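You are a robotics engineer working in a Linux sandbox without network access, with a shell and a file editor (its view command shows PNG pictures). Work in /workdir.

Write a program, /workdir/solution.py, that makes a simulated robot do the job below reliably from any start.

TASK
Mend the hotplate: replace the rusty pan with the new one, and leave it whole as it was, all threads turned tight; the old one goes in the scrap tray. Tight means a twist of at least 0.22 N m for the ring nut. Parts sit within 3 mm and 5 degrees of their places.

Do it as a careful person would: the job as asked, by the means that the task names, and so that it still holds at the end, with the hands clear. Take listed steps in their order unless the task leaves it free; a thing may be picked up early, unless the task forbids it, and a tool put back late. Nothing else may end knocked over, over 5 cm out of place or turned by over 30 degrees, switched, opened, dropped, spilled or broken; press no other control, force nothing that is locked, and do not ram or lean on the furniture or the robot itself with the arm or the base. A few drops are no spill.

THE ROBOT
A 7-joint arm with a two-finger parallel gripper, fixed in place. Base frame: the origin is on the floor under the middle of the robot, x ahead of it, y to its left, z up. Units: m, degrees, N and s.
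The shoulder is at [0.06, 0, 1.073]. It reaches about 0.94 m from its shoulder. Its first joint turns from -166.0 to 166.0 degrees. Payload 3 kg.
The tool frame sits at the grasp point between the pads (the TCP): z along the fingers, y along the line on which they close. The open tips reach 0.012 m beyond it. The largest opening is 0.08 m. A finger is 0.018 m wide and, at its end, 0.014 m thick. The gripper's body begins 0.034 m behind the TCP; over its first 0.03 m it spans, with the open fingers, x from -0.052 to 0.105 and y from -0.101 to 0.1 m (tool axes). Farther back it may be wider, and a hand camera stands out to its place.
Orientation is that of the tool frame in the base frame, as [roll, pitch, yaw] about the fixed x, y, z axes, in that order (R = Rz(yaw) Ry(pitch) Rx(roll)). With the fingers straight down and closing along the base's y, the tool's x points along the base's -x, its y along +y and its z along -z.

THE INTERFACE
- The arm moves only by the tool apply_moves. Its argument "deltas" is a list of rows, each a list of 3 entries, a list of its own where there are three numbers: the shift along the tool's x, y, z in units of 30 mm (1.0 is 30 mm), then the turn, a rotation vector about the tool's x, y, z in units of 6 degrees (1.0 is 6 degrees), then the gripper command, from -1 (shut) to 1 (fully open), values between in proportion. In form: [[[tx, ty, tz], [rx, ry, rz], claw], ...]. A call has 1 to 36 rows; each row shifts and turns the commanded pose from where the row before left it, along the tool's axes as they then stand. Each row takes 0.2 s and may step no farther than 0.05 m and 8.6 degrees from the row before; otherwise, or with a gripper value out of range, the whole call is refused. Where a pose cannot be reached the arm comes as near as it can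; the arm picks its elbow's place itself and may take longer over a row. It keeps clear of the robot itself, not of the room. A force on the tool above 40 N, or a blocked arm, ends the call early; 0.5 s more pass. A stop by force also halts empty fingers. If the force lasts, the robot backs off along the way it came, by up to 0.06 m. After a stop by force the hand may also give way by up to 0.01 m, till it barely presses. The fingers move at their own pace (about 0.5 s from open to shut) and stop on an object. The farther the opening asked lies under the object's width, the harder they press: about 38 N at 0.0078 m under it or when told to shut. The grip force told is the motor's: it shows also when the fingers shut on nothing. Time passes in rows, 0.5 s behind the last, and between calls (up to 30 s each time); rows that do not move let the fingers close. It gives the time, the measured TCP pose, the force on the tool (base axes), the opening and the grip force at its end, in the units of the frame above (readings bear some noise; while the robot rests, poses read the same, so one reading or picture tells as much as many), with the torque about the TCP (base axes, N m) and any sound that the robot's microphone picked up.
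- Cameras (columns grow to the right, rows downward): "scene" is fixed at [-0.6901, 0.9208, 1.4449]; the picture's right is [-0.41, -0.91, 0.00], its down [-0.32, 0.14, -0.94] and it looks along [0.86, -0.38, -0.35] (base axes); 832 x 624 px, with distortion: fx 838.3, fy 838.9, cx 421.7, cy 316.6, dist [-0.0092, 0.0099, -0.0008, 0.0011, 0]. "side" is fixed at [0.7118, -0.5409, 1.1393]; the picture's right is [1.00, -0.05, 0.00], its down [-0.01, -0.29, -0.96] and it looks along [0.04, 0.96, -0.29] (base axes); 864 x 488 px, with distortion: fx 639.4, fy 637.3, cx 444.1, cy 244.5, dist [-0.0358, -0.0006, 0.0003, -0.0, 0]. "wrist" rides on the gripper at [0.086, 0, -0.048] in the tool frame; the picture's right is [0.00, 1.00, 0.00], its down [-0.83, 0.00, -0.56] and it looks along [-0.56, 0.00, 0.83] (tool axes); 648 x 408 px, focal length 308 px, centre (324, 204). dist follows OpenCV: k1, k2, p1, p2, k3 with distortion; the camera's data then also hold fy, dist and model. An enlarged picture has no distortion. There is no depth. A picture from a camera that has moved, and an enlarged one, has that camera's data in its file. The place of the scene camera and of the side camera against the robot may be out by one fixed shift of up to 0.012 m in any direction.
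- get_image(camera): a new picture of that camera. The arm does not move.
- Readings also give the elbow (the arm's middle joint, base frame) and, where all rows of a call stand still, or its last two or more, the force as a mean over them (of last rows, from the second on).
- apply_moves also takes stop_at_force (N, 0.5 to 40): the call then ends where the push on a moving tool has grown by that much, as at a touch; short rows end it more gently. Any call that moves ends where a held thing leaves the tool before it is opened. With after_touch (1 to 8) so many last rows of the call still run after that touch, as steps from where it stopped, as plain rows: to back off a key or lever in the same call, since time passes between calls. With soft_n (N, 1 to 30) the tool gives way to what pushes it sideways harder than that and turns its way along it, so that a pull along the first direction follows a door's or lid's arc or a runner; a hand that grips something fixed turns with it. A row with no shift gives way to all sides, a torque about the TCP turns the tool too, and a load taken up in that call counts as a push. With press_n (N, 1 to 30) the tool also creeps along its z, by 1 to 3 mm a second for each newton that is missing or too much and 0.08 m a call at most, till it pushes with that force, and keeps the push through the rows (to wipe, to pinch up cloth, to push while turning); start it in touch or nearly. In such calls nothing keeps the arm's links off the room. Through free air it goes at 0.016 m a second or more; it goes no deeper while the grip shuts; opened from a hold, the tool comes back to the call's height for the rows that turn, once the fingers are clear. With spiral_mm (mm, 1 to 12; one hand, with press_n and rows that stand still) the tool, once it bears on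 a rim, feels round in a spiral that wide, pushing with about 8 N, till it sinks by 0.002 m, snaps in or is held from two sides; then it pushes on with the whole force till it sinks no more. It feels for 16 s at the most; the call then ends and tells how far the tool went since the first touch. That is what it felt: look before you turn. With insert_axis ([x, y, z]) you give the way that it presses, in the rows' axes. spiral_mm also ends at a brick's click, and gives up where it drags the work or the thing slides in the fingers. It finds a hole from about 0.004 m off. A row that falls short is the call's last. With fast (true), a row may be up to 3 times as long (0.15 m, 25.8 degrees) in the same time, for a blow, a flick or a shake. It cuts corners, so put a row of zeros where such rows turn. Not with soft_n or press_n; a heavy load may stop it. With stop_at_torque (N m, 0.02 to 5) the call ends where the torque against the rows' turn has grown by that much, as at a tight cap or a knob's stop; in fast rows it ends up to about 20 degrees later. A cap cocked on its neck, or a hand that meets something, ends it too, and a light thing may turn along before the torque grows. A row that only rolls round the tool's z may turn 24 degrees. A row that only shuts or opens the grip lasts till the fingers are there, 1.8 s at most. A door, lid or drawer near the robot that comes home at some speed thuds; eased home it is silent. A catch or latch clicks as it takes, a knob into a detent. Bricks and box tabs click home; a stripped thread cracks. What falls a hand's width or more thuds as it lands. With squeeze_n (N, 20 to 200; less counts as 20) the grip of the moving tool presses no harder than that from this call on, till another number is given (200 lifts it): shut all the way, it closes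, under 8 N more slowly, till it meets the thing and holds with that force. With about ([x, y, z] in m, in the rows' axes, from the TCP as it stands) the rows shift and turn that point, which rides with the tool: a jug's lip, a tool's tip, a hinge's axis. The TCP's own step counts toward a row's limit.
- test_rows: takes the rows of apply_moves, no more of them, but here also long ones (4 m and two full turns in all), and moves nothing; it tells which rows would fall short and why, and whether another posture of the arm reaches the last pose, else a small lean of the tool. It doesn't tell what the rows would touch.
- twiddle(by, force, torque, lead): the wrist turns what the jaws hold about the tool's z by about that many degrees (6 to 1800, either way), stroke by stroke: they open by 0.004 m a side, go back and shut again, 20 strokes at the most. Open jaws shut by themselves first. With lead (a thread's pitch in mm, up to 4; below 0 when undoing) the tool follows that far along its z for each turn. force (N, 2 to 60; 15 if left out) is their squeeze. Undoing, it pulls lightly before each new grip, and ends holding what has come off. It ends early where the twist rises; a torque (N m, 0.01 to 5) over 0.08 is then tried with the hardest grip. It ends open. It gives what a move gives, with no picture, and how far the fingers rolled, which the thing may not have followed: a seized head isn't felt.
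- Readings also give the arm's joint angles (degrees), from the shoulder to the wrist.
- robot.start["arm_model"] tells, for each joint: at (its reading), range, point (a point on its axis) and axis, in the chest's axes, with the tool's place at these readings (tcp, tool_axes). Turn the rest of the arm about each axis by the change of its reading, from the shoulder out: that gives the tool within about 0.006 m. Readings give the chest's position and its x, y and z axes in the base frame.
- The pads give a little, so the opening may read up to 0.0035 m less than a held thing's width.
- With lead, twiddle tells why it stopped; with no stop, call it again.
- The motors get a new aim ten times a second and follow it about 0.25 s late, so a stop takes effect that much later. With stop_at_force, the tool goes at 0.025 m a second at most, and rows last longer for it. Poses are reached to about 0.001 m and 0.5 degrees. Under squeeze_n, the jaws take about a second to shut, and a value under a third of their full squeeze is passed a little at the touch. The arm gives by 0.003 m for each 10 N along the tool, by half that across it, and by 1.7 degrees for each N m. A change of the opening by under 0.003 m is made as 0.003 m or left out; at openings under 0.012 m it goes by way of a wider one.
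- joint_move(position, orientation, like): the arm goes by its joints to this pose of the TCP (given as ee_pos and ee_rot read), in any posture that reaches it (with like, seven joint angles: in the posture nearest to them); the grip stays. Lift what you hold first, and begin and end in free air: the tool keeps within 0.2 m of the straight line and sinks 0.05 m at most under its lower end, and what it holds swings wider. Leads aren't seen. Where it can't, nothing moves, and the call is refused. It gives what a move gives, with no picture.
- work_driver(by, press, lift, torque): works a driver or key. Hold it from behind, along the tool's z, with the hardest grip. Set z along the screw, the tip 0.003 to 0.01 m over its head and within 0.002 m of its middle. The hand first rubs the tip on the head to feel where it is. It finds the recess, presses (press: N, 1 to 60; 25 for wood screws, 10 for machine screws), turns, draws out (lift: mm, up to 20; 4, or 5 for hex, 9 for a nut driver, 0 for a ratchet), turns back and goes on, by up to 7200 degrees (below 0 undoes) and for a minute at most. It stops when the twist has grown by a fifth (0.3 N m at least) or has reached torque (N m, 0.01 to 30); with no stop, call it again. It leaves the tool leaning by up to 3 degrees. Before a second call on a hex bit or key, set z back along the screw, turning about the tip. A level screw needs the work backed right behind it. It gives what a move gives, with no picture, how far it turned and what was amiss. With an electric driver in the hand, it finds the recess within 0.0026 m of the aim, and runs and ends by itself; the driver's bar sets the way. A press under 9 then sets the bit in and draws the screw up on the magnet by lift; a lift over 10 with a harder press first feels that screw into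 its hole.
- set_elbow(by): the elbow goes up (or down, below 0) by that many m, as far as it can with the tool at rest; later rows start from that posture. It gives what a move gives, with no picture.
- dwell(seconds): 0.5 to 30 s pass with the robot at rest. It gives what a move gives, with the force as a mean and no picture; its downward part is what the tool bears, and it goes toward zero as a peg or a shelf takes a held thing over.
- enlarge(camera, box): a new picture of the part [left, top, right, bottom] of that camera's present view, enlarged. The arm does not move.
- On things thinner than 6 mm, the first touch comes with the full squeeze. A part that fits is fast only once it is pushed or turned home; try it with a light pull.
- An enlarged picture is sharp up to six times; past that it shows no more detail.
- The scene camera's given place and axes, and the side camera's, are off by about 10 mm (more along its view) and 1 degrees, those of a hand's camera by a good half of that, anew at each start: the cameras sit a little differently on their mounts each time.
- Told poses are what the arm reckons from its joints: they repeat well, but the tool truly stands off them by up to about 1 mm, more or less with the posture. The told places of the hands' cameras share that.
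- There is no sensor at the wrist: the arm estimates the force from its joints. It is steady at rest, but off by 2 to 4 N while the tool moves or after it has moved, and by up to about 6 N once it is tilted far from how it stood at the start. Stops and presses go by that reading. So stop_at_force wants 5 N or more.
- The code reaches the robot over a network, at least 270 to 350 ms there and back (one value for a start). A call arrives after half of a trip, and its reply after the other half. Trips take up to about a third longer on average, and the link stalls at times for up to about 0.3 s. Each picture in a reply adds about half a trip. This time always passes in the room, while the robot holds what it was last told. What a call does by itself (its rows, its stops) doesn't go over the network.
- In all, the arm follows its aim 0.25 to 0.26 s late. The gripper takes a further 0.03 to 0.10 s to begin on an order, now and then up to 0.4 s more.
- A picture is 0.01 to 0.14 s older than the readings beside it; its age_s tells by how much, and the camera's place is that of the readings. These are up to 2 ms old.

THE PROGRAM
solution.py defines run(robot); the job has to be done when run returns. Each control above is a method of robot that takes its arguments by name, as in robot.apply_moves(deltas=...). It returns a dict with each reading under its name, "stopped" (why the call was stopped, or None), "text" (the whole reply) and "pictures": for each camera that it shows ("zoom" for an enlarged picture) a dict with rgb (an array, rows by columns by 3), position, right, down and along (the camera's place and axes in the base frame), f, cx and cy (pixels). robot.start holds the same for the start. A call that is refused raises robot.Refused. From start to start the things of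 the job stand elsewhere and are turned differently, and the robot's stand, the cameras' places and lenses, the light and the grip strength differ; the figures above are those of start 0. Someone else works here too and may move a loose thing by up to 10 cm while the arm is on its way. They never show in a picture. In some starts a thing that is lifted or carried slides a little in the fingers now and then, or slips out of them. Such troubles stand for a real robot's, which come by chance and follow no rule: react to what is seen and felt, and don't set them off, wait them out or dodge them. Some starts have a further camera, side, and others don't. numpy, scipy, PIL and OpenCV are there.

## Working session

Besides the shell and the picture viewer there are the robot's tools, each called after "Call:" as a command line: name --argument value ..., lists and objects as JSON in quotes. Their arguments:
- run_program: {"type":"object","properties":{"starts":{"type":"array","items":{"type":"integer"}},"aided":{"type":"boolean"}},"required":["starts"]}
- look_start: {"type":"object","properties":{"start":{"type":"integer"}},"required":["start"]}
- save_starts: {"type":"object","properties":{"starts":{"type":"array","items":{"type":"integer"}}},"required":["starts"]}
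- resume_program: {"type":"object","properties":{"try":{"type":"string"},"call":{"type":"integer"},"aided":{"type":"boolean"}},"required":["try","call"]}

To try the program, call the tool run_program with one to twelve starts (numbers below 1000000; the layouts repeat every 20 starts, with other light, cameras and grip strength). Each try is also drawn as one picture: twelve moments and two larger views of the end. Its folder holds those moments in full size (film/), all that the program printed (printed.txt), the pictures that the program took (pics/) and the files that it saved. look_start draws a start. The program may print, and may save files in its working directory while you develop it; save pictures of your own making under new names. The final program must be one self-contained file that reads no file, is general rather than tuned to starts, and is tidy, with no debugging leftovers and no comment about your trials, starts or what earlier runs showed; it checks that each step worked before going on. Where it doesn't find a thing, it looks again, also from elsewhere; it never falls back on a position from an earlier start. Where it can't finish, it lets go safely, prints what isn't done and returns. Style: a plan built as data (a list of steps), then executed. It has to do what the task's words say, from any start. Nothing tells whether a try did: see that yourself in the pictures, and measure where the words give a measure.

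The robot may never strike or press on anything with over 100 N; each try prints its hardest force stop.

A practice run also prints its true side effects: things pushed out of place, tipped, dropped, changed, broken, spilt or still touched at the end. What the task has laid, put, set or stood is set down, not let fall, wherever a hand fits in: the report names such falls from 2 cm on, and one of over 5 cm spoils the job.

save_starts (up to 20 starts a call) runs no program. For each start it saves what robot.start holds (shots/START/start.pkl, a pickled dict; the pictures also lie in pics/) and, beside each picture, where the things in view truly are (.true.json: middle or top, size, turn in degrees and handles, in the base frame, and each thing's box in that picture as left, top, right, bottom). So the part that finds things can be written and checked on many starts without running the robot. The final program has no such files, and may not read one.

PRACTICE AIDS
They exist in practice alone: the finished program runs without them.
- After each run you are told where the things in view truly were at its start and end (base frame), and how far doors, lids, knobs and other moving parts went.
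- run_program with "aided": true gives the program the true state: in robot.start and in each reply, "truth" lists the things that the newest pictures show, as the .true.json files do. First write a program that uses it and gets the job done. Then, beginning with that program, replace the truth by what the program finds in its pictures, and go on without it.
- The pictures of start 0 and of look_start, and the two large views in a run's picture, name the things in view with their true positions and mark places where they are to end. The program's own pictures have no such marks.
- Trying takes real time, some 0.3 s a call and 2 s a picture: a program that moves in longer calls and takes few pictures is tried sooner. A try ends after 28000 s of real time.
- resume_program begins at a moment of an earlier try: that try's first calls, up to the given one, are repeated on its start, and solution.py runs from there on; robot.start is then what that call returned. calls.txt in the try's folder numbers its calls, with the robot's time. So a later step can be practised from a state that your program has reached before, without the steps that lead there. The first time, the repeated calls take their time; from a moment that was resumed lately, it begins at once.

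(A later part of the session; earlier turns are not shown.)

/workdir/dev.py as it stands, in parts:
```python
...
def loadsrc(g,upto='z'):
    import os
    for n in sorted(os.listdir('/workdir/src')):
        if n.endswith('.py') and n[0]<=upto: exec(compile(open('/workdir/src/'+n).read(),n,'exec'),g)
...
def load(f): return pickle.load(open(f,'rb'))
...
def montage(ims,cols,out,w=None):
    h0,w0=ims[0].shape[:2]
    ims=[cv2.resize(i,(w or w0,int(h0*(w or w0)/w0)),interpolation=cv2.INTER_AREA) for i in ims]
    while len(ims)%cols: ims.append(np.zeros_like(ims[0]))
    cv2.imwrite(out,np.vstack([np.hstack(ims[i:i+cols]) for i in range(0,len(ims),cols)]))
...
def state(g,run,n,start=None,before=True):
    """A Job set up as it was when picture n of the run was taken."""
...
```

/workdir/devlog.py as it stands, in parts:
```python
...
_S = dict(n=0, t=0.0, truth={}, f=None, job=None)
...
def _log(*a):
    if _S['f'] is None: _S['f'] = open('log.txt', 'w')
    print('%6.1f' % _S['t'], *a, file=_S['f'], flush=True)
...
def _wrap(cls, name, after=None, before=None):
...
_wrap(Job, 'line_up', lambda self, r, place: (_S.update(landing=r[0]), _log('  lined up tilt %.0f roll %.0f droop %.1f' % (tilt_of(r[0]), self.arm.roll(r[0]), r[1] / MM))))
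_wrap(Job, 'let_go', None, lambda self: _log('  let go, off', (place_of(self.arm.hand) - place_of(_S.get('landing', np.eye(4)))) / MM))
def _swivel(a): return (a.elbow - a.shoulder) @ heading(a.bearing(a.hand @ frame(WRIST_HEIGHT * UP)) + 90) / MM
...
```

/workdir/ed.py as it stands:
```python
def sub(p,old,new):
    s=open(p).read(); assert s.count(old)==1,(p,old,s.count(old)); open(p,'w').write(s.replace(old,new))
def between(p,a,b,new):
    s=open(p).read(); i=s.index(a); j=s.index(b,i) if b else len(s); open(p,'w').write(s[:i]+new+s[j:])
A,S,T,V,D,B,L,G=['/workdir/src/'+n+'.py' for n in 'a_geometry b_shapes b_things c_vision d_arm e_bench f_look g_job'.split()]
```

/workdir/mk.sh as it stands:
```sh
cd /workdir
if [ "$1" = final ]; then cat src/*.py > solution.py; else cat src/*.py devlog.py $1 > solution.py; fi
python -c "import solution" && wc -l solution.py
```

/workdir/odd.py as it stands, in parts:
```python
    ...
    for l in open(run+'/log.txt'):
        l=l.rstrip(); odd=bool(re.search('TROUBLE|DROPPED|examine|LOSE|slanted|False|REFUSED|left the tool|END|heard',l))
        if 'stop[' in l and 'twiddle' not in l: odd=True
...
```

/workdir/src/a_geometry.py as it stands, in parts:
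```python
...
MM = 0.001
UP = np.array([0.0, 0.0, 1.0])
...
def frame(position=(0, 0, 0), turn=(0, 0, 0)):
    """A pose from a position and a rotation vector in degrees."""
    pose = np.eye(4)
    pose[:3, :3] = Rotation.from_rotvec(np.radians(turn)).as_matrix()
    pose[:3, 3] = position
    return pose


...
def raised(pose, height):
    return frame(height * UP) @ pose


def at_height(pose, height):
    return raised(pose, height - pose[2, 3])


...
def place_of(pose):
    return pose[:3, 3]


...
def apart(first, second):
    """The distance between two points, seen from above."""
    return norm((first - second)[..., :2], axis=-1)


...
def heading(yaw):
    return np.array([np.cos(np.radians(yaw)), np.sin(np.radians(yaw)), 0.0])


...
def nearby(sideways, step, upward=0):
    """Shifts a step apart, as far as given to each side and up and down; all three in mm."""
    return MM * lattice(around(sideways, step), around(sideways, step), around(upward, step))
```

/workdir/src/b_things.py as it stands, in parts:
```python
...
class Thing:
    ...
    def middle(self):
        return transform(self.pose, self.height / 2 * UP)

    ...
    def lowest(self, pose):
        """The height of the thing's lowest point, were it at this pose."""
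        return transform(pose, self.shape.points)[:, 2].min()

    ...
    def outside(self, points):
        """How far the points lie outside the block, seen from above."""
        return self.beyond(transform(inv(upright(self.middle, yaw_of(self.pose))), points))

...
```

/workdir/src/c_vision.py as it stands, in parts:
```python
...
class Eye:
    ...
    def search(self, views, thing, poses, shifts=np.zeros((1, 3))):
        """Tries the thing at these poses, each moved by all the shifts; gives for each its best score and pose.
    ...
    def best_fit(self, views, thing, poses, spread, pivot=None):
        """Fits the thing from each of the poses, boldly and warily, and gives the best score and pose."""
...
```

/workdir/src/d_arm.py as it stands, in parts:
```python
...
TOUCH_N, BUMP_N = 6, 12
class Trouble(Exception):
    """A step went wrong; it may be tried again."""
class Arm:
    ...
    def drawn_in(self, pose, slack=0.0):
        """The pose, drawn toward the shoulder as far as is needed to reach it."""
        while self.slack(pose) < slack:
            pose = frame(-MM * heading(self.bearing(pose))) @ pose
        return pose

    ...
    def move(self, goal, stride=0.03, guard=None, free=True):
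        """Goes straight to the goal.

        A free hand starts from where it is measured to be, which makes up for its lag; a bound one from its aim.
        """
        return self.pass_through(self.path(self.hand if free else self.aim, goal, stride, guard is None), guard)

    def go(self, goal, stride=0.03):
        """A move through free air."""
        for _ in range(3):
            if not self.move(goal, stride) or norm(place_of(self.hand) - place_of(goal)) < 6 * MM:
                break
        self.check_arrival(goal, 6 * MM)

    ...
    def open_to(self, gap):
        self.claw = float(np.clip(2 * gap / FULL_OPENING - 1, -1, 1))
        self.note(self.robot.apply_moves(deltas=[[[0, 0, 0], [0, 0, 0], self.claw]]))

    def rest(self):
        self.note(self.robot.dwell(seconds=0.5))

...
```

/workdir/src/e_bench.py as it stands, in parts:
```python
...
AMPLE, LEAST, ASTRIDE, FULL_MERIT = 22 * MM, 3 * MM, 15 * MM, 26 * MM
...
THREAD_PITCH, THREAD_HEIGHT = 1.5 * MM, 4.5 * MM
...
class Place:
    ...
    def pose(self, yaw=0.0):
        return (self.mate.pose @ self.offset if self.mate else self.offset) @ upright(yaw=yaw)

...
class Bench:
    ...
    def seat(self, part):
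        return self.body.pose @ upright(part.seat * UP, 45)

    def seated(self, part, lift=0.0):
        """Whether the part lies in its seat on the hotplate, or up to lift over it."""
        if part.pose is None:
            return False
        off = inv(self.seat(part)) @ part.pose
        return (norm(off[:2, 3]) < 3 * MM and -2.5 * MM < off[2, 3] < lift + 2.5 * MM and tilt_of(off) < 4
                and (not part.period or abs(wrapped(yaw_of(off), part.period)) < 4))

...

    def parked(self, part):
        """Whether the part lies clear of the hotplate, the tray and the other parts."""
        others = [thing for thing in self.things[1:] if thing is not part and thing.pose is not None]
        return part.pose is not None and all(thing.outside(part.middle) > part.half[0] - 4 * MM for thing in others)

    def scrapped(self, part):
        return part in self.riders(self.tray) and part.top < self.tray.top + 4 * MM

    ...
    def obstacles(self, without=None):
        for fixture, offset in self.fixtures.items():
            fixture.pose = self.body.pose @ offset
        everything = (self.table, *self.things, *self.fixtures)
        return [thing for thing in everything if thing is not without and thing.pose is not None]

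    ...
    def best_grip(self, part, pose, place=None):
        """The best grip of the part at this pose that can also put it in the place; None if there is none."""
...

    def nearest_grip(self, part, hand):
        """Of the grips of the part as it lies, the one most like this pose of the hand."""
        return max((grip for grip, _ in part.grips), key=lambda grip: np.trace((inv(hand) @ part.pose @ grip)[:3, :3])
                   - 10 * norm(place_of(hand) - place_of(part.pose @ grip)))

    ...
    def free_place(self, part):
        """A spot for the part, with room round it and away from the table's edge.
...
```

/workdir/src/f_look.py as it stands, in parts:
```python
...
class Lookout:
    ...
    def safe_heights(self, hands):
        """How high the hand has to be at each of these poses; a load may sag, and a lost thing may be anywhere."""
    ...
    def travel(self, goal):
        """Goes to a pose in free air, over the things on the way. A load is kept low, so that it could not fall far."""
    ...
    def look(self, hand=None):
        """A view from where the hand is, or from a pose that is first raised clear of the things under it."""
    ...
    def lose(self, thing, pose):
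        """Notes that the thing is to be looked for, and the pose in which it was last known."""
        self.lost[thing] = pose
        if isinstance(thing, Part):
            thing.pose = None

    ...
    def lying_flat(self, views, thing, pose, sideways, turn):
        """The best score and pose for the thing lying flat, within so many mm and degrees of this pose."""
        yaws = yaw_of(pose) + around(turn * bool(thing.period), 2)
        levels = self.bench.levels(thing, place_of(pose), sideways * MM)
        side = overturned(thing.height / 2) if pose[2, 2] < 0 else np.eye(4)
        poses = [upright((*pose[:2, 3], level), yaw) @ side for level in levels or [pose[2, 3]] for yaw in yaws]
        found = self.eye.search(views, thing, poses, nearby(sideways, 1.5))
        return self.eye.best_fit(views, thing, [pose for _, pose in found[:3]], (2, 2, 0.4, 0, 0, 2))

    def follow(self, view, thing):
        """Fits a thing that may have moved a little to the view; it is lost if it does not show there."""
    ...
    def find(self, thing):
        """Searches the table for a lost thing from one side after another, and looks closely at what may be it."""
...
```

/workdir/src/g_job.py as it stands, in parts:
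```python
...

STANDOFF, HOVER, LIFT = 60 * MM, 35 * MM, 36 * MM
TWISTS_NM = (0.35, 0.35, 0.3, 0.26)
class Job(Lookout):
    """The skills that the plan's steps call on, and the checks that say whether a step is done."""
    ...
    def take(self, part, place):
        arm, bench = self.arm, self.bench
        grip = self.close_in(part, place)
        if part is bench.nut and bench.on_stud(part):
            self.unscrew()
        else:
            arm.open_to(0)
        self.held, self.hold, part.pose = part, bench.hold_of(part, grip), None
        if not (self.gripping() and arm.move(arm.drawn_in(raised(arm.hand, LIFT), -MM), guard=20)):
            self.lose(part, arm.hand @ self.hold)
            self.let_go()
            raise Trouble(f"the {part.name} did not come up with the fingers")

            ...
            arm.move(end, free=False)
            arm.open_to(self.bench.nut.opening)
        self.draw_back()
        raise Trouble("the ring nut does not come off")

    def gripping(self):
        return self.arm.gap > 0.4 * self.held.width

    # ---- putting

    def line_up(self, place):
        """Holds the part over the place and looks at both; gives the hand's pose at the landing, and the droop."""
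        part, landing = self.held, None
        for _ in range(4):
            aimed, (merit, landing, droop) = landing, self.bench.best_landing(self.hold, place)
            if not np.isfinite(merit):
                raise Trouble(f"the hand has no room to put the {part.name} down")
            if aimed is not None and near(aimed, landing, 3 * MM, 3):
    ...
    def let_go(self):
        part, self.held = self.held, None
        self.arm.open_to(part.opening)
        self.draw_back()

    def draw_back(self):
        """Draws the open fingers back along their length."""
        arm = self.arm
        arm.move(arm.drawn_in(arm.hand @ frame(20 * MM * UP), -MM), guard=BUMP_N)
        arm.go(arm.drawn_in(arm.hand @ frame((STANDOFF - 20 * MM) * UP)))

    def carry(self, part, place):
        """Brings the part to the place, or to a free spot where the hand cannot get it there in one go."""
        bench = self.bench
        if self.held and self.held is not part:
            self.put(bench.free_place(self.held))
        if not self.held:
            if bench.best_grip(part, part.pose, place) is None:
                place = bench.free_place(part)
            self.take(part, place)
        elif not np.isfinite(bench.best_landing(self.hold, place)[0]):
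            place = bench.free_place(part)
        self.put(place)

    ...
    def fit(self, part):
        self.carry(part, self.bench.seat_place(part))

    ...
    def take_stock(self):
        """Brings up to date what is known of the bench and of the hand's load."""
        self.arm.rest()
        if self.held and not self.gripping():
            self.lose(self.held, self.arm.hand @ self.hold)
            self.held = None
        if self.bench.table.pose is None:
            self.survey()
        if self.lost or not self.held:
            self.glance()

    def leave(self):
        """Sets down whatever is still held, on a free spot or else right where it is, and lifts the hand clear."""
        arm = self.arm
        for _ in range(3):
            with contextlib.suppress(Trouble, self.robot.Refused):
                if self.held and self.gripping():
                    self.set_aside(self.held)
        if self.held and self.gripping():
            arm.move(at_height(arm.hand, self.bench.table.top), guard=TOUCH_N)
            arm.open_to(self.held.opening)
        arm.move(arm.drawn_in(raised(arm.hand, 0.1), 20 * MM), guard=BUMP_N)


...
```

```bash
cd /workdir; python - <<'EOF'
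from dev import *
r='runs/074_start1006/'
montage([cv2.imread(r+'v%03d.png'%n) for n in (41,54,55,58)],2,'/tmp/a.png')
for n in (54,55,56,58,63): d=load(r+'v%03d.pkl'%n); print(n,d['gap'],d['hand'][:3,3].round(3),d['truth'].get('burner cap'))
EOF
grep -n "" runs/074_start1006/calls.txt | sed -n '322,336p'; sed -n '/STEP.*fit new pan/,/STEP.*fit flame crown/p' runs/074_start392/log.txt | grep -v "elbow\|glance" | sed 's/  */ /g' | cut -c1-150
```

```text
54 0.0701 [0.723 0.192 0.823] {'name': 'burner cap', 'centre': [0.713, 0.201, 0.755], 'size': [0.055, 0.055, 0.016], 'yaw': 60.0, 'tilt': 0, 'foot_top_z': [0.747, 0.763]}
55 0.0082 [0.799 0.112 0.801] {'name': 'burner cap', 'centre': [0.791, 0.084, 0.775], 'size': [0.055, 0.055, 0.016], 'yaw': -111.0, 'tilt': 93, 'foot_top_z': [0.736, 0.814]}
56 0.0078 [ 0.643 -0.06   1.154] {'name': 'burner cap', 'centre': [0.635, -0.08, 1.121], 'size': [0.055, 0.055, 0.016], 'yaw': -114.0, 'tilt': 98, 'foot_top_z': [1.083, 1.159]}
58 0.0078 [ 0.742 -0.076  0.93 ] {'name': 'burner cap', 'centre': [0.748, -0.096, 0.896], 'size': [0.055, 0.055, 0.016], 'yaw': -71.0, 'tilt': 98, 'foot_top_z': [0.859, 0.934]}
63 0.0078 [ 0.688 -0.086  0.93 ] {'name': 'burner cap', 'centre': [0.693, -0.105, 0.896], 'size': [0.055, 0.055, 0.016], 'yaw': -71.0, 'tilt': 98, 'foot_top_z': [0.859, 0.934]}
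322:322 702.7 s apply_moves
323:323 708.6 s apply_moves
324:324 710.9 s apply_moves
325:325 712.1 s apply_moves
326:326 717.3 s apply_moves
327:327 718.3 s apply_moves
328:328 719.6 s dwell
329:329 719.9 s get_image
330:330 722.2 s apply_moves
331:331 723.6 s dwell
332:332 725.7 s apply_moves
333:333 728.8 s apply_moves
334:334 730.1 s dwell
335:335 730.4 s get_image
336:336 734.0 s apply_moves
 548.5 STEP[251] fit new pan
 557.0 v42 follow new pan score 0.92 shown 1.00 at [838.7 269.7 756.4] tilt 0.0 ERR [-0.3 -0.3 0.4]
 561.9 gripped at tilt 22 roll 109 off [-0.2 0.5 0.8]
 565.7 taken gap 2.7 force 38.2
 569.8 stop[261] apply_moves stopped in row 11: the held thing left the tool; the [0. 0.8 0.5] gap 0.0
 569.8 TROUBLE in line_up the load slipped out on the way
 571.2 v42 LOSE new pan
 589.8 v45 examine new pan True flat 0.90 at [801.9 272.1 756.3] tilt 0.0 ERR [-0.1 0.1 0.3] cpu 1
 595.4 STEP[275] fit new pan
 604.1 v47 follow new pan score 0.92 shown 1.00 at [801.9 272.1 756.4] tilt 0.0 ERR [-0.1 0.1 0.4]
 609.0 gripped at tilt 31 roll 106 off [0.4 0.2 0.3]
 612.6 taken gap 2.5 force 37.5
 624.8 v48 held new pan None score 0.84 shown 0.85 at [722.8 450.9 885.4] tilt 3.6 ERR [-0.2 -0.1 0.4] changed [-0.4 -1.1 1.5] 3.7
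 624.8 v48 follow hotplate score 0.89 shown 0.58 at [723.5 450.9 778.6] tilt 0.0 ERR [ 1.5 0.9 -14.4]
 632.3 v49 held new pan None score 0.87 shown 0.84 at [723.1 451. 883.9] tilt 0.2 ERR [ 0.1 -0. -0.1] changed [-0.1 -0. 0.1] 3.0
 632.3 v49 follow hotplate score 0.90 shown 0.61 at [723. 451. 778.7] tilt 0.0 ERR [ 1. 1. -14.3]
 639.4 v50 held new pan None score 0.84 shown 0.84 at [722.8 451. 884.3] tilt 0.2 ERR [-0.2 -0. 0.3] changed [ 0.1 -0.1 -0. ] 4.6
 639.4 v50 follow hotplate score 0.88 shown 0.61 at [723. 451. 778.7] tilt 0.0 ERR [ 1. 1. -14.3]
 646.4 v51 held new pan None score 0.82 shown 0.85 at [722.7 451.4 884.4] tilt 0.3 ERR [-0.3 0.4 0.4] changed [-0.1 0. 0.1] 4.4
 646.4 v51 follow hotplate score 0.91 shown 0.62 at [723.1 450.9 778.9] tilt 0.0 ERR [ 1.1 0.9 -14.1]
 646.4 lined up tilt 34 roll 14 droop 0.0
 654.9 let go, off [ 0.3 0.4 -0.2]
 661.3 v52 follow hotplate score 0.87 shown 0.78 at [723.5 451. 778.6] tilt 0.0 ERR [ 1.5 1. -14.4]
 661.3 v52 follow new pan score 0.85 shown 0.91 at [723.4 451.4 819.2] tilt 0.0 ERR [0.4 0.4 0.2]
 668.4 STEP[316] fit ring nut
 676.3 v54 follow ring nut score 0.96 shown 1.00 at [442.7 508.2 755.1] tilt 0.0 ERR [-0.3 0.2 0.1]
 681.2 gripped at tilt 0 roll 7 off [ 0.1 -0.8 0.5]
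 684.8 taken gap 36.5 force 37.9
 695.3 v55 held ring nut None score 0.93 shown 0.92 at [725.3 452.8 877.8] tilt 2.1 ERR [ 1.3 0.8 -1.2] changed [ 2.9 -0. -5.4] 2.0
 695.3 v55 follow hotplate score 0.93 shown 0.70 at [723.1 450.7 778.8] tilt 0.0 ERR [ 1.1 0.7 -14.2]
 703.1 v56 held ring nut None score 0.95 shown 0.92 at [721.5 451.4 884.8] tilt 1.5 ERR [ 0.5 0.4 -0.2] changed [-1.4 0. 0.8] 1.6
 703.1 v56 follow hotplate score 0.94 shown 0.69 at [723.1 451.2 778.6] tilt 0.0 ERR [ 1.1 1.2 -14.4]
 710.8 v57 held ring nut None score 0.93 shown 0.92 at [724.1 451.9 882.8] tilt 1.9 ERR [ 1.1 0.9 -1.2] changed [ 1.6 -0. -0.9] 1.8
 710.8 v57 follow hotplate score 0.92 shown 0.72 at [723.1 451. 778.8] tilt 0.0 ERR [ 1.1 1. -14.2]
 719.0 v58 held ring nut None score 0.93 shown 0.92 at [722.7 451.2 883.5] tilt 1.7 ERR [ 0.7 0.2 -0.5] changed [-1.2 -0. 0.7] 1.8
 719.0 v58 follow hotplate score 0.92 shown 0.71 at [723.3 451.1 778.4] tilt 0.0 ERR [ 1.3 1.1 -14.6]
 719.0 lined up tilt 2 roll -57 droop 0.0
 728.8 stop[348] apply_moves stopped in row 2: it sank and bears again, or is hel [ 1.6 -1.6 2.5] gap 0.0363
 728.8 spiral stopped in row 2: it sank and bears again, or is held from two sides; the commanded pose is now the measured one [ 1.6 -1.6 2.5] off [ 1
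the tool went since the first touch: [-0.0001, -0.0004, -0.0212]
chest position: [0.0001, -0.0, 1.0731]
chest axes: [[1.0, 0.0, 0.0], [0.0, 1.0, 0.0], [0.0, 0.0, 1.0]]
stopped in row 2: it sank and bears again, or is held from two sides; the commanded pose is now the measured one
 728.8 let go, off [ 1.3 -0.9 -1.4]
 734.1 v59 follow hotplate score 0.91 shown 0.77 at [723.1 450.9 778.5] tilt 0.0 ERR [ 1.1 0.9 -14.5]
 734.1 v59 follow ring nut score 0.96 shown 0.71 at [725. 450.1 822. ] tilt 0.0 ERR [ 2. -0.9 -3. ]
 742.1 STEP[357] tighten ring nut
 749.3 v61 follow hotplate score 0.90 shown 0.72 at [723.1 450.8 778.8] tilt 0.0 ERR [ 1.1 0.8 -14.2]
 749.3 v61 follow ring nut score 0.96 shown 0.71 at [725.2 449.9 822.2] tilt 0.0 ERR [ 2.2 -1.1 -2.8]
 754.6 gripped at tilt 0 roll -57 off [ 0.3 -0.4 -0. ]
 805.6 twiddle 720.0 None [0.08, 0.0, -0.19] [0.7171, 0.4489, 0.8265]
 841.8 stop[365] twiddle the twist at the wrist rose to the torque asked for [-0.8 -1.5 1.3] gap 0.0555
 841.8 twiddle 363.0 the twist at the wrist rose to the torque asked for [0.14, -0.22, -0.18] [0.716, 0.4477, 0.8257]
 854.4 stop[366] twiddle the twist at the wrist rose to the torque asked for [-1.2 -0.6 1.4] gap 0.0555
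 854.4 twiddle 0.0 the twist at the wrist rose to the torque asked for [0.05, -0.13, -0.15] [0.7159, 0.4477, 0.8258]
 859.8 v62 follow hotplate score 0.91 shown 0.81 at [715.4 447.5 778.4] tilt 0.0 ERR [ 1.4 0.5 -14.6]
 859.8 v62 follow ring nut score 0.92 shown 0.75 at [715.1 447.4 821.1] tilt 0.0 ERR [0.1 0.4 0.1]
 867.0 STEP[375] fit flame crown
```

View /tmp/a.png

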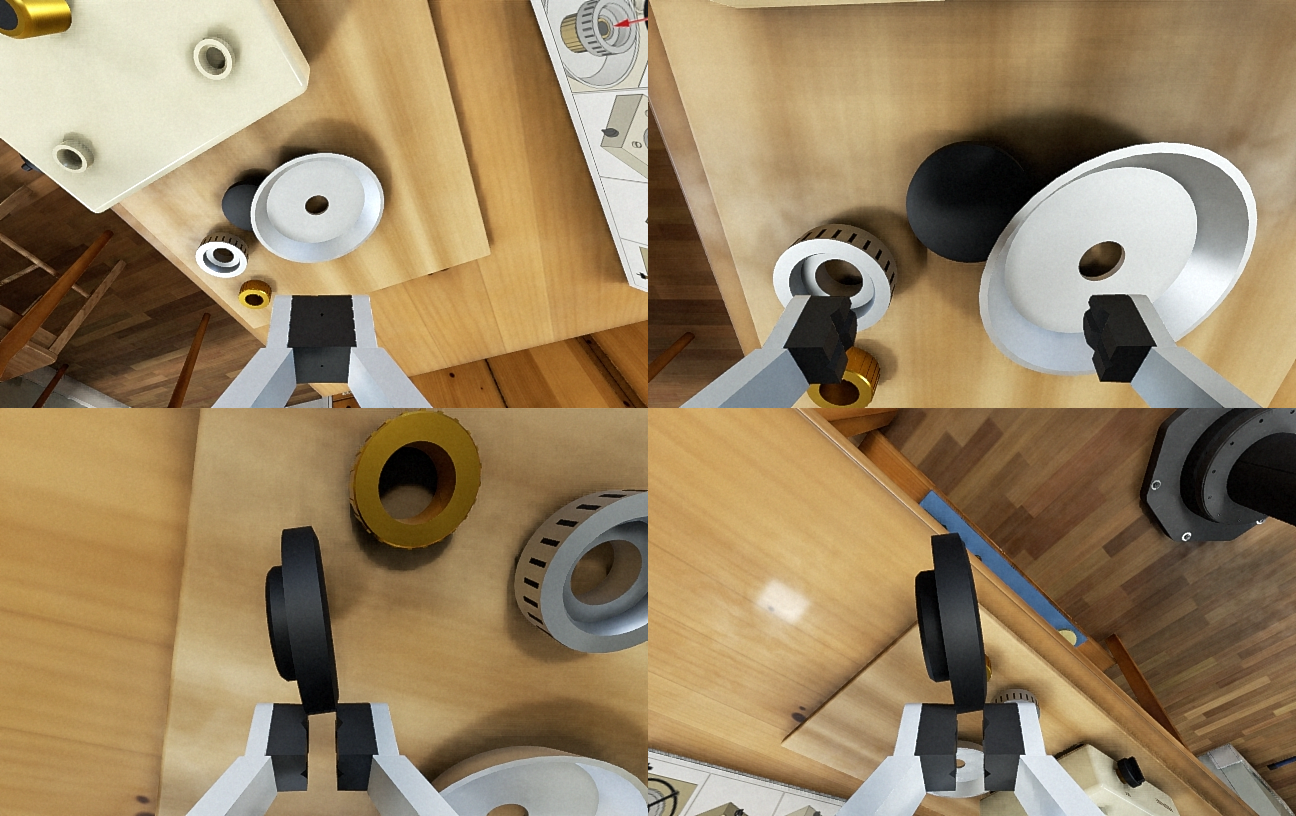

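```bash
cd /workdir; export OMP_NUM_THREADS=1 OPENBLAS_NUM_THREADS=1; cat > t44.py <<'EOF'
from dev import *
import re
g={}; loadsrc(g); globals().update(g)
np.set_printoptions(precision=1,suppress=True)
for run in sorted(glob.glob('runs/07[0124]*_start*')):
    log=open(run+'/log.txt').read()
    i=log.find('fit ring nut')
    if i<0: continue
    out=run[5:]
    for n in re.findall(r'v(\d+) follow ring nut.*at \[[ \d.]+ 82',log[i:]):
        J,d,names=state(g,run,int(n)); b=J.bench; v=J.view; nut=b.nut
        J.follow(v,b.body); out+=' | z %.0f'%(d['truth']['ring nut']['centre'][2]*1000)
        for lift in (0,THREAD_HEIGHT):
            f=J.eye.search([v],nut,[raised(b.seat(nut),lift)],nearby(12,1.5)); s,p=J.eye.best_fit([v],nut,[f[0][1]],(2,2,0.4,0,0,2))
            out+=' %.2f/%.1f'%(s,apart(place_of(p),place_of(b.seat(nut)))/MM)
    print(out)
EOF
python t44.py
```

```text
070_start365 | z 825 0.84/2.4 0.92/0.3 | z 825 0.87/2.5 0.93/0.2 | z 821 0.95/0.4 0.91/2.8
070_start385 | z 825 0.76/2.1 0.83/0.2 | z 825 0.78/2.0 0.85/0.2 | z 821 0.95/0.2 0.90/2.3
070_start390 | z 825 0.87/3.3 0.94/0.2 | z 825 0.87/2.5 0.90/0.2 | z 821 0.94/0.3 0.89/2.6
070_start405 | z 825 0.77/2.2 0.86/0.2 | z 825 0.75/2.2 0.85/0.3 | z 821 0.94/0.2 0.85/2.7
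071_start385 | z 825 0.77/2.5 0.82/0.1 | z 825 0.80/2.1 0.84/0.2 | z 821 0.91/0.1 0.82/2.3
071_start390 | z 825 0.88/3.3 0.93/0.2 | z 825 0.88/2.6 0.90/0.2 | z 821 0.96/0.2 0.90/2.5
072_start373 | z 825 0.80/2.1 0.86/0.2 | z 825 0.79/2.1 0.86/0.2 | z 821 0.96/0.3 0.90/2.5
072_start374 | z 825 0.77/2.4 0.86/0.1 | z 825 0.77/2.0 0.86/0.3 | z 821 0.93/0.2 0.87/2.7
072_start375 | z 825 0.81/2.1 0.90/0.3 | z 825 0.79/2.0 0.89/0.4 | z 821 0.95/0.2 0.83/2.5
072_start376 | z 825 0.83/2.2 0.90/0.3 | z 825 0.83/2.4 0.91/0.3 | z 821 0.95/0.3 0.88/2.8
074_start377 | z 826 0.87/2.1 0.93/0.2 | z 826 0.85/2.4 0.91/0.3 | z 821 0.96/0.3 0.90/2.6
074_start378 | z 825 0.87/2.4 0.93/0.3 | z 825 0.87/2.4 0.92/0.2 | z 821 0.96/0.3 0.91/2.7
074_start379 | z 825 0.92/2.2 0.95/0.2 | z 825 0.92/2.4 0.95/0.2 | z 821 0.94/0.3 0.87/2.6
074_start380 | z 825 0.81/2.2 0.90/0.2 | z 825 0.82/2.2 0.90/0.2 | z 821 0.95/0.3 0.91/2.4
074_start381 | z 825 0.82/2.5 0.88/0.2 | z 825 0.82/2.4 0.88/0.3 | z 821 0.94/0.2 0.88/2.7
074_start382 | z 825 0.84/2.4 0.88/0.3 | z 825 0.88/2.5 0.88/0.2 | z 821 0.95/0.3 0.89/2.7
074_start383 | z 825 0.91/2.2 0.94/0.2 | z 825 0.91/2.4 0.95/0.2 | z 821 0.96/0.3 0.89/2.6
074_start384 | z 825 0.79/2.2 0.88/0.3 | z 825 0.79/2.2 0.87/0.3 | z 821 0.97/0.2 0.90/2.7
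074_start386 | z 825 0.84/2.2 0.90/0.3 | z 825 0.85/2.4 0.90/0.3 | z 821 0.97/0.1 0.90/2.8
074_start392 | z 825 0.96/2.3 0.96/0.1 | z 825 0.95/2.6 0.95/0.2 | z 821 0.92/0.3 0.87/2.6
074_start394 | z 825 0.80/2.5 0.94/0.3 | z 825 0.87/2.7 0.93/0.2 | z 821 0.96/0.3 0.84/2.9
```

```bash
cd /workdir; export OMP_NUM_THREADS=1 OPENBLAS_NUM_THREADS=1; cp -r src old/src_074; cat runs/0[4567]*/log.txt | awk '/STEP/{p=$(NF)} /taken gap/{print p,$4}' | sort -k1,1 -k2,2n | awk '{a[$1]=a[$1]" "$2} END{for(k in a){n=split(a[k],v," "); print k,n,v[1],v[2],v[3],v[4],"...",v[n-2],v[n-1],v[n]}}'
python - <<'EOF'
from ed import *
between(B,'    def parked(self, part):','    def scrapped','''    def lies_on(self, part, thing):
        """Whether the part lies on or over the thing, if only a little; of two parts on one level, the wider does."""
        if thing is part or thing.pose is None or thing.outside(part.middle) > part.half[0] - 4 * MM:
            return False
        upper, lower = (one.middle[2] - one.height / 2 + one.half[0] / 50 for one in (part, thing))
        return thing not in self.parts or upper > lower

    def parked(self, part):
        """Whether the part lies clear of the hotplate and the tray, and on no other part."""
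        return part.pose is not None and not any(self.lies_on(part, thing) for thing in self.things[1:])

''')
sub(B,'''    def nearest_grip(self, part, hand):''','''    def hindrance(self, part):
        """The loose part, if any, that has to go before this one can be taken: it lies on it, or leaves no room."""
        cramped = self.best_grip(part, part.pose) is None
        loose = [other for other in self.obstacles(part) if other in self.parts and not self.seated(other, THREAD_HEIGHT)]
        near_by = [other for other in loose if self.lies_on(other, part)
                   or cramped and part.outside(other.middle) < other.half[0] + 2 * AMPLE]
        return max((other for other in near_by if self.best_grip(other, other.pose) is not None),
                   key=lambda other: other.top, default=None)

    def nearest_grip(self, part, hand):''')
sub(B,'''        loose = [other for other in self.obstacles(part) if other in self.parts and not self.seated(other, THREAD_HEIGHT)]
        near_by = [other for other in loose if self.lies_on(other, part)
                   or cramped and part.outside(other.middle) < other.half[0] + 2 * AMPLE]
        return max((other for other in near_by if self.best_grip(other, other.pose) is not None),
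''','''        loose = [other for other in self.parts if other is not part and not self.seated(other, THREAD_HEIGHT)]
        close = [other for other in loose if other.pose is not None and (
            self.lies_on(other, part) or cramped and part.outside(other.middle) < other.half[0] + 2 * AMPLE)]
        return max((other for other in close if self.best_grip(other, other.pose) is not None),
''')
sub(G,'''        if not self.held:
            if bench.best_grip(part, part.pose, place) is None:
                place = bench.free_place(part)
            self.take(part, place)
''','''        if not self.held:
            first = bench.hindrance(part) or part
            if first is not part or bench.best_grip(part, part.pose, place) is None:
                place = bench.free_place(first)
            self.take(first, place)
''')
sub(G,'''        """Brings the part to the place, or to a free spot where the hand cannot get it there in one go."""''','''        """Brings the part to the place. Where that cannot be done in one go, it or what hinders it is set aside."""''')
sub(G,'''        if not (self.gripping() and arm.move(arm.drawn_in(raised(arm.hand, LIFT), -MM), guard=20)):
            self.lose(part, arm.hand @ self.hold)
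            self.let_go()
            raise''','''        if not (self.gripping() and arm.move(arm.drawn_in(raised(arm.hand, LIFT), -MM), guard=20) and self.gripping()):
            self.give_up()
            raise''')
sub(G,'''    def gripping(self):
        return self.arm.gap > 0.4 * self.held.width
''','''    def gripping(self):
        """Whether the fingers hold the part by its full width."""
        return self.arm.gap > 0.8 * self.held.width - EMPTY

    def give_up(self):
        """Lets go of the load, which is then to be looked for. What still hangs in the fingers is set down first."""
        arm = self.arm
        if arm.gap > EMPTY:
            arm.move(at_height(arm.hand, self.bench.table.top), guard=TOUCH_N)
        self.lose(self.held, arm.hand @ self.hold)
        self.let_go()
''')
sub(G,'STANDOFF, HOVER, LIFT = 60 * MM, 35 * MM, 36 * MM','STANDOFF, HOVER, LIFT, EMPTY = 60 * MM, 35 * MM, 36 * MM, 1.2 * MM')
sub(G,'''            self.lose(self.held, self.arm.hand @ self.hold)
            self.held = None
''','''            self.give_up()
''')
sub(G,'''        if self.held and self.gripping():
            arm.move(at_height(arm.hand, self.bench.table.top), guard=TOUCH_N)
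            arm.open_to(self.held.opening)
''','''        with contextlib.suppress(Trouble, self.robot.Refused):
            if self.held:
                self.give_up()
''')
sub(L,'''        """The best score and pose for the thing lying flat, within so many mm and degrees of this pose."""''','''        """The best score and pose for the thing lying flat, within so many mm and degrees of this pose.

        Near heights look much alike; what tells them apart on the stud is that a part sits centred there.
        """''')
sub(L,'''        return self.eye.best_fit(views, thing, [pose for _, pose in found[:3]], (2, 2, 0.4, 0, 0, 2))
''','''        fits = [self.eye.best_fit(views, thing, [pose], (2, 2, 0.4, 0, 0, 2)) for _, pose in found[:3]]
        return max(fits, key=lambda fit: fit[0] + 0.08 * (apart(place_of(fit[1]), self.bench.body.middle) < 1.2 * MM))
''')
EOF
./mk.sh; awk 'length>120{print FILENAME":"FNR": "$0}' src/*.py; cat drops.py; cat mkres.py
```

```text
pan 133 1.9 2.0 2.0 2.0 ... 3.8 36.5 37.4
crown 147 51.8 51.8 51.8 51.9 ... 53.8 53.8 53.8
cap 173 9.9 52.1 53.7 54.0 ... 55.2 55.3 55.4
nut 127 36.0 36.3 36.3 36.3 ... 37.7 37.7 37.8
grate 142 7.7 7.7 7.7 7.7 ... 54.3 54.7 55.1
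1769 solution.py

# deliberate drops, practice only
_DROP_P, _DROP_PARTS = 0.5, None
_rng = None
_take = Job.take
def _take2(self, part, place):
    global _rng
    if _rng is None: _rng = np.random.default_rng(int(abs(self.robot.start['ee_pos'][1]) * 1e5) + 7)
    _S['drop'] = None
    _take(self, part, place)
    _S['ndrop'] = _S.get('ndrop', {})
    if _rng.random() < _DROP_P and (not _DROP_PARTS or part.name in _DROP_PARTS) and _S['ndrop'].get(part.name, 0) < 2:
        _S['drop'] = _rng.uniform(0.05, 0.95); _S['ndrop'][part.name] = _S['ndrop'].get(part.name, 0) + 1
Job.take = _take2
_go = Arm.go
def _go2(self, goal, stride=0.03):
    if _S.get('drop') is not None and self.claw < -0.99 and apart(place_of(goal), place_of(self.hand)) > 0.05:
        poses = [pose @ FLIP for pose in self.path(self.hand, goal, stride, True)]
        steps = [inv(a) @ b for a, b in zip(poses, poses[1:])][:30]
        k = int(_S['drop'] * len(steps)); _S['drop'] = None; claw = min(2 * (self.gap + 0.02) / FULL_OPENING - 1, 1)
        rows = [[list(place_of(s) / 0.03), list(turn_of(s) / 6), -1.0 if n < k else claw] for n, s in enumerate(steps[:k + 3])]
        self.note(self.robot.apply_moves(deltas=rows)); _log('  DROPPED at', place_of(self.hand) / MM)
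        self.rest(); self.move(raised(self.hand, 0.03)); self.open_to(0)
        raise Trouble('dropped on purpose')
    _go(self, goal, stride)
Arm.go = _go2
# usage: mkres.py run n [extra.py]  -> builds solution.py that starts from the state at picture n
import sys,pickle,base64,subprocess,glob
run=glob.glob('/workdir/runs/'+sys.argv[1].replace('_','_start'))[0]; d=pickle.load(open('%s/v%03d.pkl'%(run,int(sys.argv[2])),'rb')); d.pop('truth')
open('/tmp/resume.py','w').write('''
import base64
_D=_pickle.loads(base64.b64decode(%r))
_init=Job.__init__
def _init2(J,robot):
    _init(J,robot); b=J.bench; d=_D
    for t in [*b.things,b.table,b.backdrop]: t.pose=d['poses'][t.name]
    b.table.half=d['table']; J.eye.mount=d['mount']; J.gains=d.get('gains',np.ones(3)); names={t.name:t for t in b.things}
    J.held=names.get(d['held']); J.hold=d['hold']; J.lost={names[k]:v for k,v in d['lost'].items()}; J.tightened=d['tight']
    J.arm.rest(); J.arm.aim=J.arm.hand; J.arm.claw=-1.0 if J.held else 2*J.arm.gap/FULL_OPENING-1; _S['calls']=d['call']+1
Job.__init__=_init2
'''%base64.b64encode(pickle.dumps(d))+(open(sys.argv[3]).read() if sys.argv[3:] else ''))
subprocess.run(['sh','/workdir/mk.sh','/tmp/resume.py']); print('resume',run.split('/')[-1],'call',d['call'])
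```

```bash
cd /workdir; export OMP_NUM_THREADS=1 OPENBLAS_NUM_THREADS=1; python - <<'EOF'
from ed import *
between(G,'    def give_up(self):','    # ---- putting','''    def give_up(self):
        """Gives up the load, which is then to be looked for. What still hangs in the fingers is set down first."""
        arm, part, self.held = self.arm, self.held, None
        self.lose(part, arm.hand @ self.hold)
        if arm.gap > EMPTY:
            arm.move(at_height(arm.hand, self.bench.table.top), guard=TOUCH_N)
            arm.open_to(part.opening)
        self.draw_back()

''')
sub(G,'''        self.let_go()
        self.follow(self.look(), part)

    def let_go(self):
        part, self.held = self.held, None
        self.arm.open_to(part.opening)
        self.draw_back()
''','''        self.let_go(part)

    def let_go(self, part):
        self.held = None
        self.arm.open_to(part.opening)
        self.draw_back()
        self.follow(self.look(), part)
''')
sub(G,'''        self.arm.open_to(part.opening)
        self.draw_back()
        self.follow(self.look(), part)

    # ---- checks''','''        self.let_go(part)

    # ---- checks''')
sub('devlog.py',"""_wrap(Job, 'let_go', None, lambda self: _log(""","""_wrap(Job, 'give_up', None, lambda self: _log('  GIVE UP gap %.1f' % (self.arm.gap / MM)))
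_wrap(Bench, 'hindrance', lambda self, r, part: _log('  HINDRANCE', r.name) if r else None)
_wrap(Job, 'let_go', None, lambda self, part: self.held and _log(""")
sub('odd.py',"TROUBLE|DROPPED|","TROUBLE|DROPPED|HINDRANCE|GIVE UP gap [1-9]|")
EOF
cat > piles.py <<'EOF'

# deliberate drops onto other parts, practice only
_take = Job.take
def _take2(self, part, place):
    _take(self, part, place)
    rng = _S.setdefault('rng', np.random.default_rng(int(abs(self.robot.start['ee_pos'][1]) * 1e5) + int(self.robot.start['pictures']['scene']['f'] * 100)))
    b, arm, done = self.bench, self.arm, _S.setdefault('dropped', [])
    targets = [o for o in b.parts if o is not part and b.parked(o) and b.table.outside(o.middle) < -0.07]
    if part in done or len(done) >= 3 or not targets or rng.random() > (0.3 if part is b.grate else 0.55 if part.wide else 0.35): return
    target = targets[rng.integers(len(targets))]
    for _ in range(50):
        spot = target.middle + (part.half[0] + target.half[0]) * 0.85 * np.sqrt(rng.random()) * heading(rng.uniform(0, 360))
        if b.table.outside(spot) < -0.03 - part.half[0]: break
    goal = arm.drawn_in(frame((spot - place_of(arm.hand @ self.hold)) * (1, 1, 0)) @ arm.hand)
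    done.append(part)
    self.travel(at_height(goal, self.safe_heights([goal])[0] + rng.uniform(0, 0.02)))
    _log('  DROPPED', part.name, 'on', target.name, 'off %.0f' % (apart(place_of(arm.hand @ self.hold), target.middle) / MM), 'fall %.0f' % ((part.lowest(arm.hand @ self.hold) - target.top) / MM))
    arm.open_to(arm.gap + 0.02); arm.rest(); arm.move(raised(arm.hand, 0.03)); arm.open_to(0)
    raise Trouble('dropped on purpose')
Job.take = _take2
EOF
sed -n '/def put/,/def draw_back/p;/def leave/,/the plan/p' src/g_job.py; python mkres.py 074_1006 43
```

```text
    def put(self, place):
        """Lowers the held part till it touches, lets go if it has come all the way down, and looks how it lies."""
        arm, part = self.arm, self.held
        landing, droop = self.line_up(place)
        mouth = raised(landing, place.entry + droop)
        low_enough = landing[2, 3] + (2.5 if place.mate else 6) * MM + droop / 3
        if all(arm.move(arm.drawn_in(raised(mouth, over), -MM), guard=BUMP_N) for over in (HOVER / 2, 4 * MM)):
            arm.move(raised(landing, -4 * MM), 3 * MM, TOUCH_N + 4 * (droop > 2 * MM))
            if place.firm and self.gripping() and arm.hand[2, 3] > low_enough:
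                arm.feel_in()
        if not self.gripping():
            raise Trouble(f"the {part.name} slipped out")
        if arm.hand[2, 3] > low_enough:
            arm.go(arm.drawn_in(raised(mouth, HOVER)), 10 * MM)
            raise Trouble(f"the {part.name} does not go down into its place")
        part.pose = part.turned_like(place.pose(), landing @ self.hold)
        self.let_go(part)

    def let_go(self, part):
        self.held = None
        self.arm.open_to(part.opening)
        self.draw_back()
        self.follow(self.look(), part)

    def draw_back(self):
    def leave(self):
        """Sets down whatever is still held, on a free spot or else right where it is, and lifts the hand clear."""
        arm = self.arm
        for _ in range(3):
            with contextlib.suppress(Trouble, self.robot.Refused):
                if self.held and self.gripping():
                    self.set_aside(self.held)
        with contextlib.suppress(Trouble, self.robot.Refused):
            if self.held:
                self.give_up()
        arm.move(arm.drawn_in(raised(arm.hand, 0.1), 20 * MM), guard=BUMP_N)


# ------------------------------------------------------------------------------------------ the plan
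1781 solution.py
resume 074_start1006 call 268
```

```bash
cd /workdir && ls && wc -l src/*.py && cat mk.sh && cat mkres.py && cat piles.py
```

```text
aided
ba.pkl
ba.py
ba0.py
ba2.py
ba3.py
chk.py
col.py
dev.py
devlog.py
drops.py
ed.py
flipnut.py
flips.py
layouts.pkl
lib0.py
mk.sh
mka.sh
mkres.py
mont.py
mounts
mounts.pkl
nutd.py
odd.py
offs.py
old
ortho.py
pics
piles.py
runs
shots
show.py
solution.py
src
start0
summ.py
t1.py
t10.py
t11.py
t12.py
t13.py
t14.py
t15.py
t16.py
t17.py
t18.py
t19.py
t2.py
t20.py
t21.py
t22.py
t23.py
t24.py
t25.py
t26.py
t27.py
t28.py
t29.py
t3.py
t30.py
t31.py
t32.py
t33.py
t34.py
t35.py
t36.py
t37.py
t38.py
t39.py
t4.py
t40.py
t41.py
t42.py
t43.py
t44.py
t5.py
t6.py
t7.py
t8.py
t9.py
tile.py
truth.py
  121 src/a_geometry.py
  100 src/b_shapes.py
  128 src/b_things.py
  276 src/c_vision.py
  147 src/d_arm.py
  286 src/e_bench.py
  377 src/f_look.py
  247 src/g_job.py
 1682 total
cd /workdir
if [ "$1" = final ]; then cat src/*.py > solution.py; else cat src/*.py devlog.py $1 > solution.py; fi
python -c "import solution" && wc -l solution.py
# usage: mkres.py run n [extra.py]  -> builds solution.py that starts from the state at picture n
import sys,pickle,base64,subprocess,glob
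run=glob.glob('/workdir/runs/'+sys.argv[1].replace('_','_start'))[0]; d=pickle.load(open('%s/v%03d.pkl'%(run,int(sys.argv[2])),'rb')); d.pop('truth')
open('/tmp/resume.py','w').write('''
import base64
_D=_pickle.loads(base64.b64decode(%r))
_init=Job.__init__
def _init2(J,robot):
    _init(J,robot); b=J.bench; d=_D
    for t in [*b.things,b.table,b.backdrop]: t.pose=d['poses'][t.name]
    b.table.half=d['table']; J.eye.mount=d['mount']; J.gains=d.get('gains',np.ones(3)); names={t.name:t for t in b.things}
    J.held=names.get(d['held']); J.hold=d['hold']; J.lost={names[k]:v for k,v in d['lost'].items()}; J.tightened=d['tight']
    J.arm.rest(); J.arm.aim=J.arm.hand; J.arm.claw=-1.0 if J.held else 2*J.arm.gap/FULL_OPENING-1; _S['calls']=d['call']+1
Job.__init__=_init2
'''%base64.b64encode(pickle.dumps(d))+(open(sys.argv[3]).read() if sys.argv[3:] else ''))
subprocess.run(['sh','/workdir/mk.sh','/tmp/resume.py']); print('resume',run.split('/')[-1],'call',d['call'])

# deliberate drops onto other parts, practice only
_take = Job.take
def _take2(self, part, place):
    _take(self, part, place)
    rng = _S.setdefault('rng', np.random.default_rng(int(abs(self.robot.start['ee_pos'][1]) * 1e5) + int(self.robot.start['pictures']['scene']['f'] * 100)))
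    b, arm, done = self.bench, self.arm, _S.setdefault('dropped', [])
    targets = [o for o in b.parts if o is not part and b.parked(o) and b.table.outside(o.middle) < -0.07]
    if part in done or len(done) >= 3 or not targets or rng.random() > (0.3 if part is b.grate else 0.55 if part.wide else 0.35): return
    target = targets[rng.integers(len(targets))]
    for _ in range(50):
        spot = target.middle + (part.half[0] + target.half[0]) * 0.85 * np.sqrt(rng.random()) * heading(rng.uniform(0, 360))
        if b.table.outside(spot) < -0.03 - part.half[0]: break
    goal = arm.drawn_in(frame((spot - place_of(arm.hand @ self.hold)) * (1, 1, 0)) @ arm.hand)
    done.append(part)
    self.travel(at_height(goal, self.safe_heights([goal])[0] + rng.uniform(0, 0.02)))
    _log('  DROPPED', part.name, 'on', target.name, 'off %.0f' % (apart(place_of(arm.hand @ self.hold), target.middle) / MM), 'fall %.0f' % ((part.lowest(arm.hand @ self.hold) - target.top) / MM))
    arm.open_to(arm.gap + 0.02); arm.rest(); arm.move(raised(arm.hand, 0.03)); arm.open_to(0)
    raise Trouble('dropped on purpose')
Job.take = _take2
```

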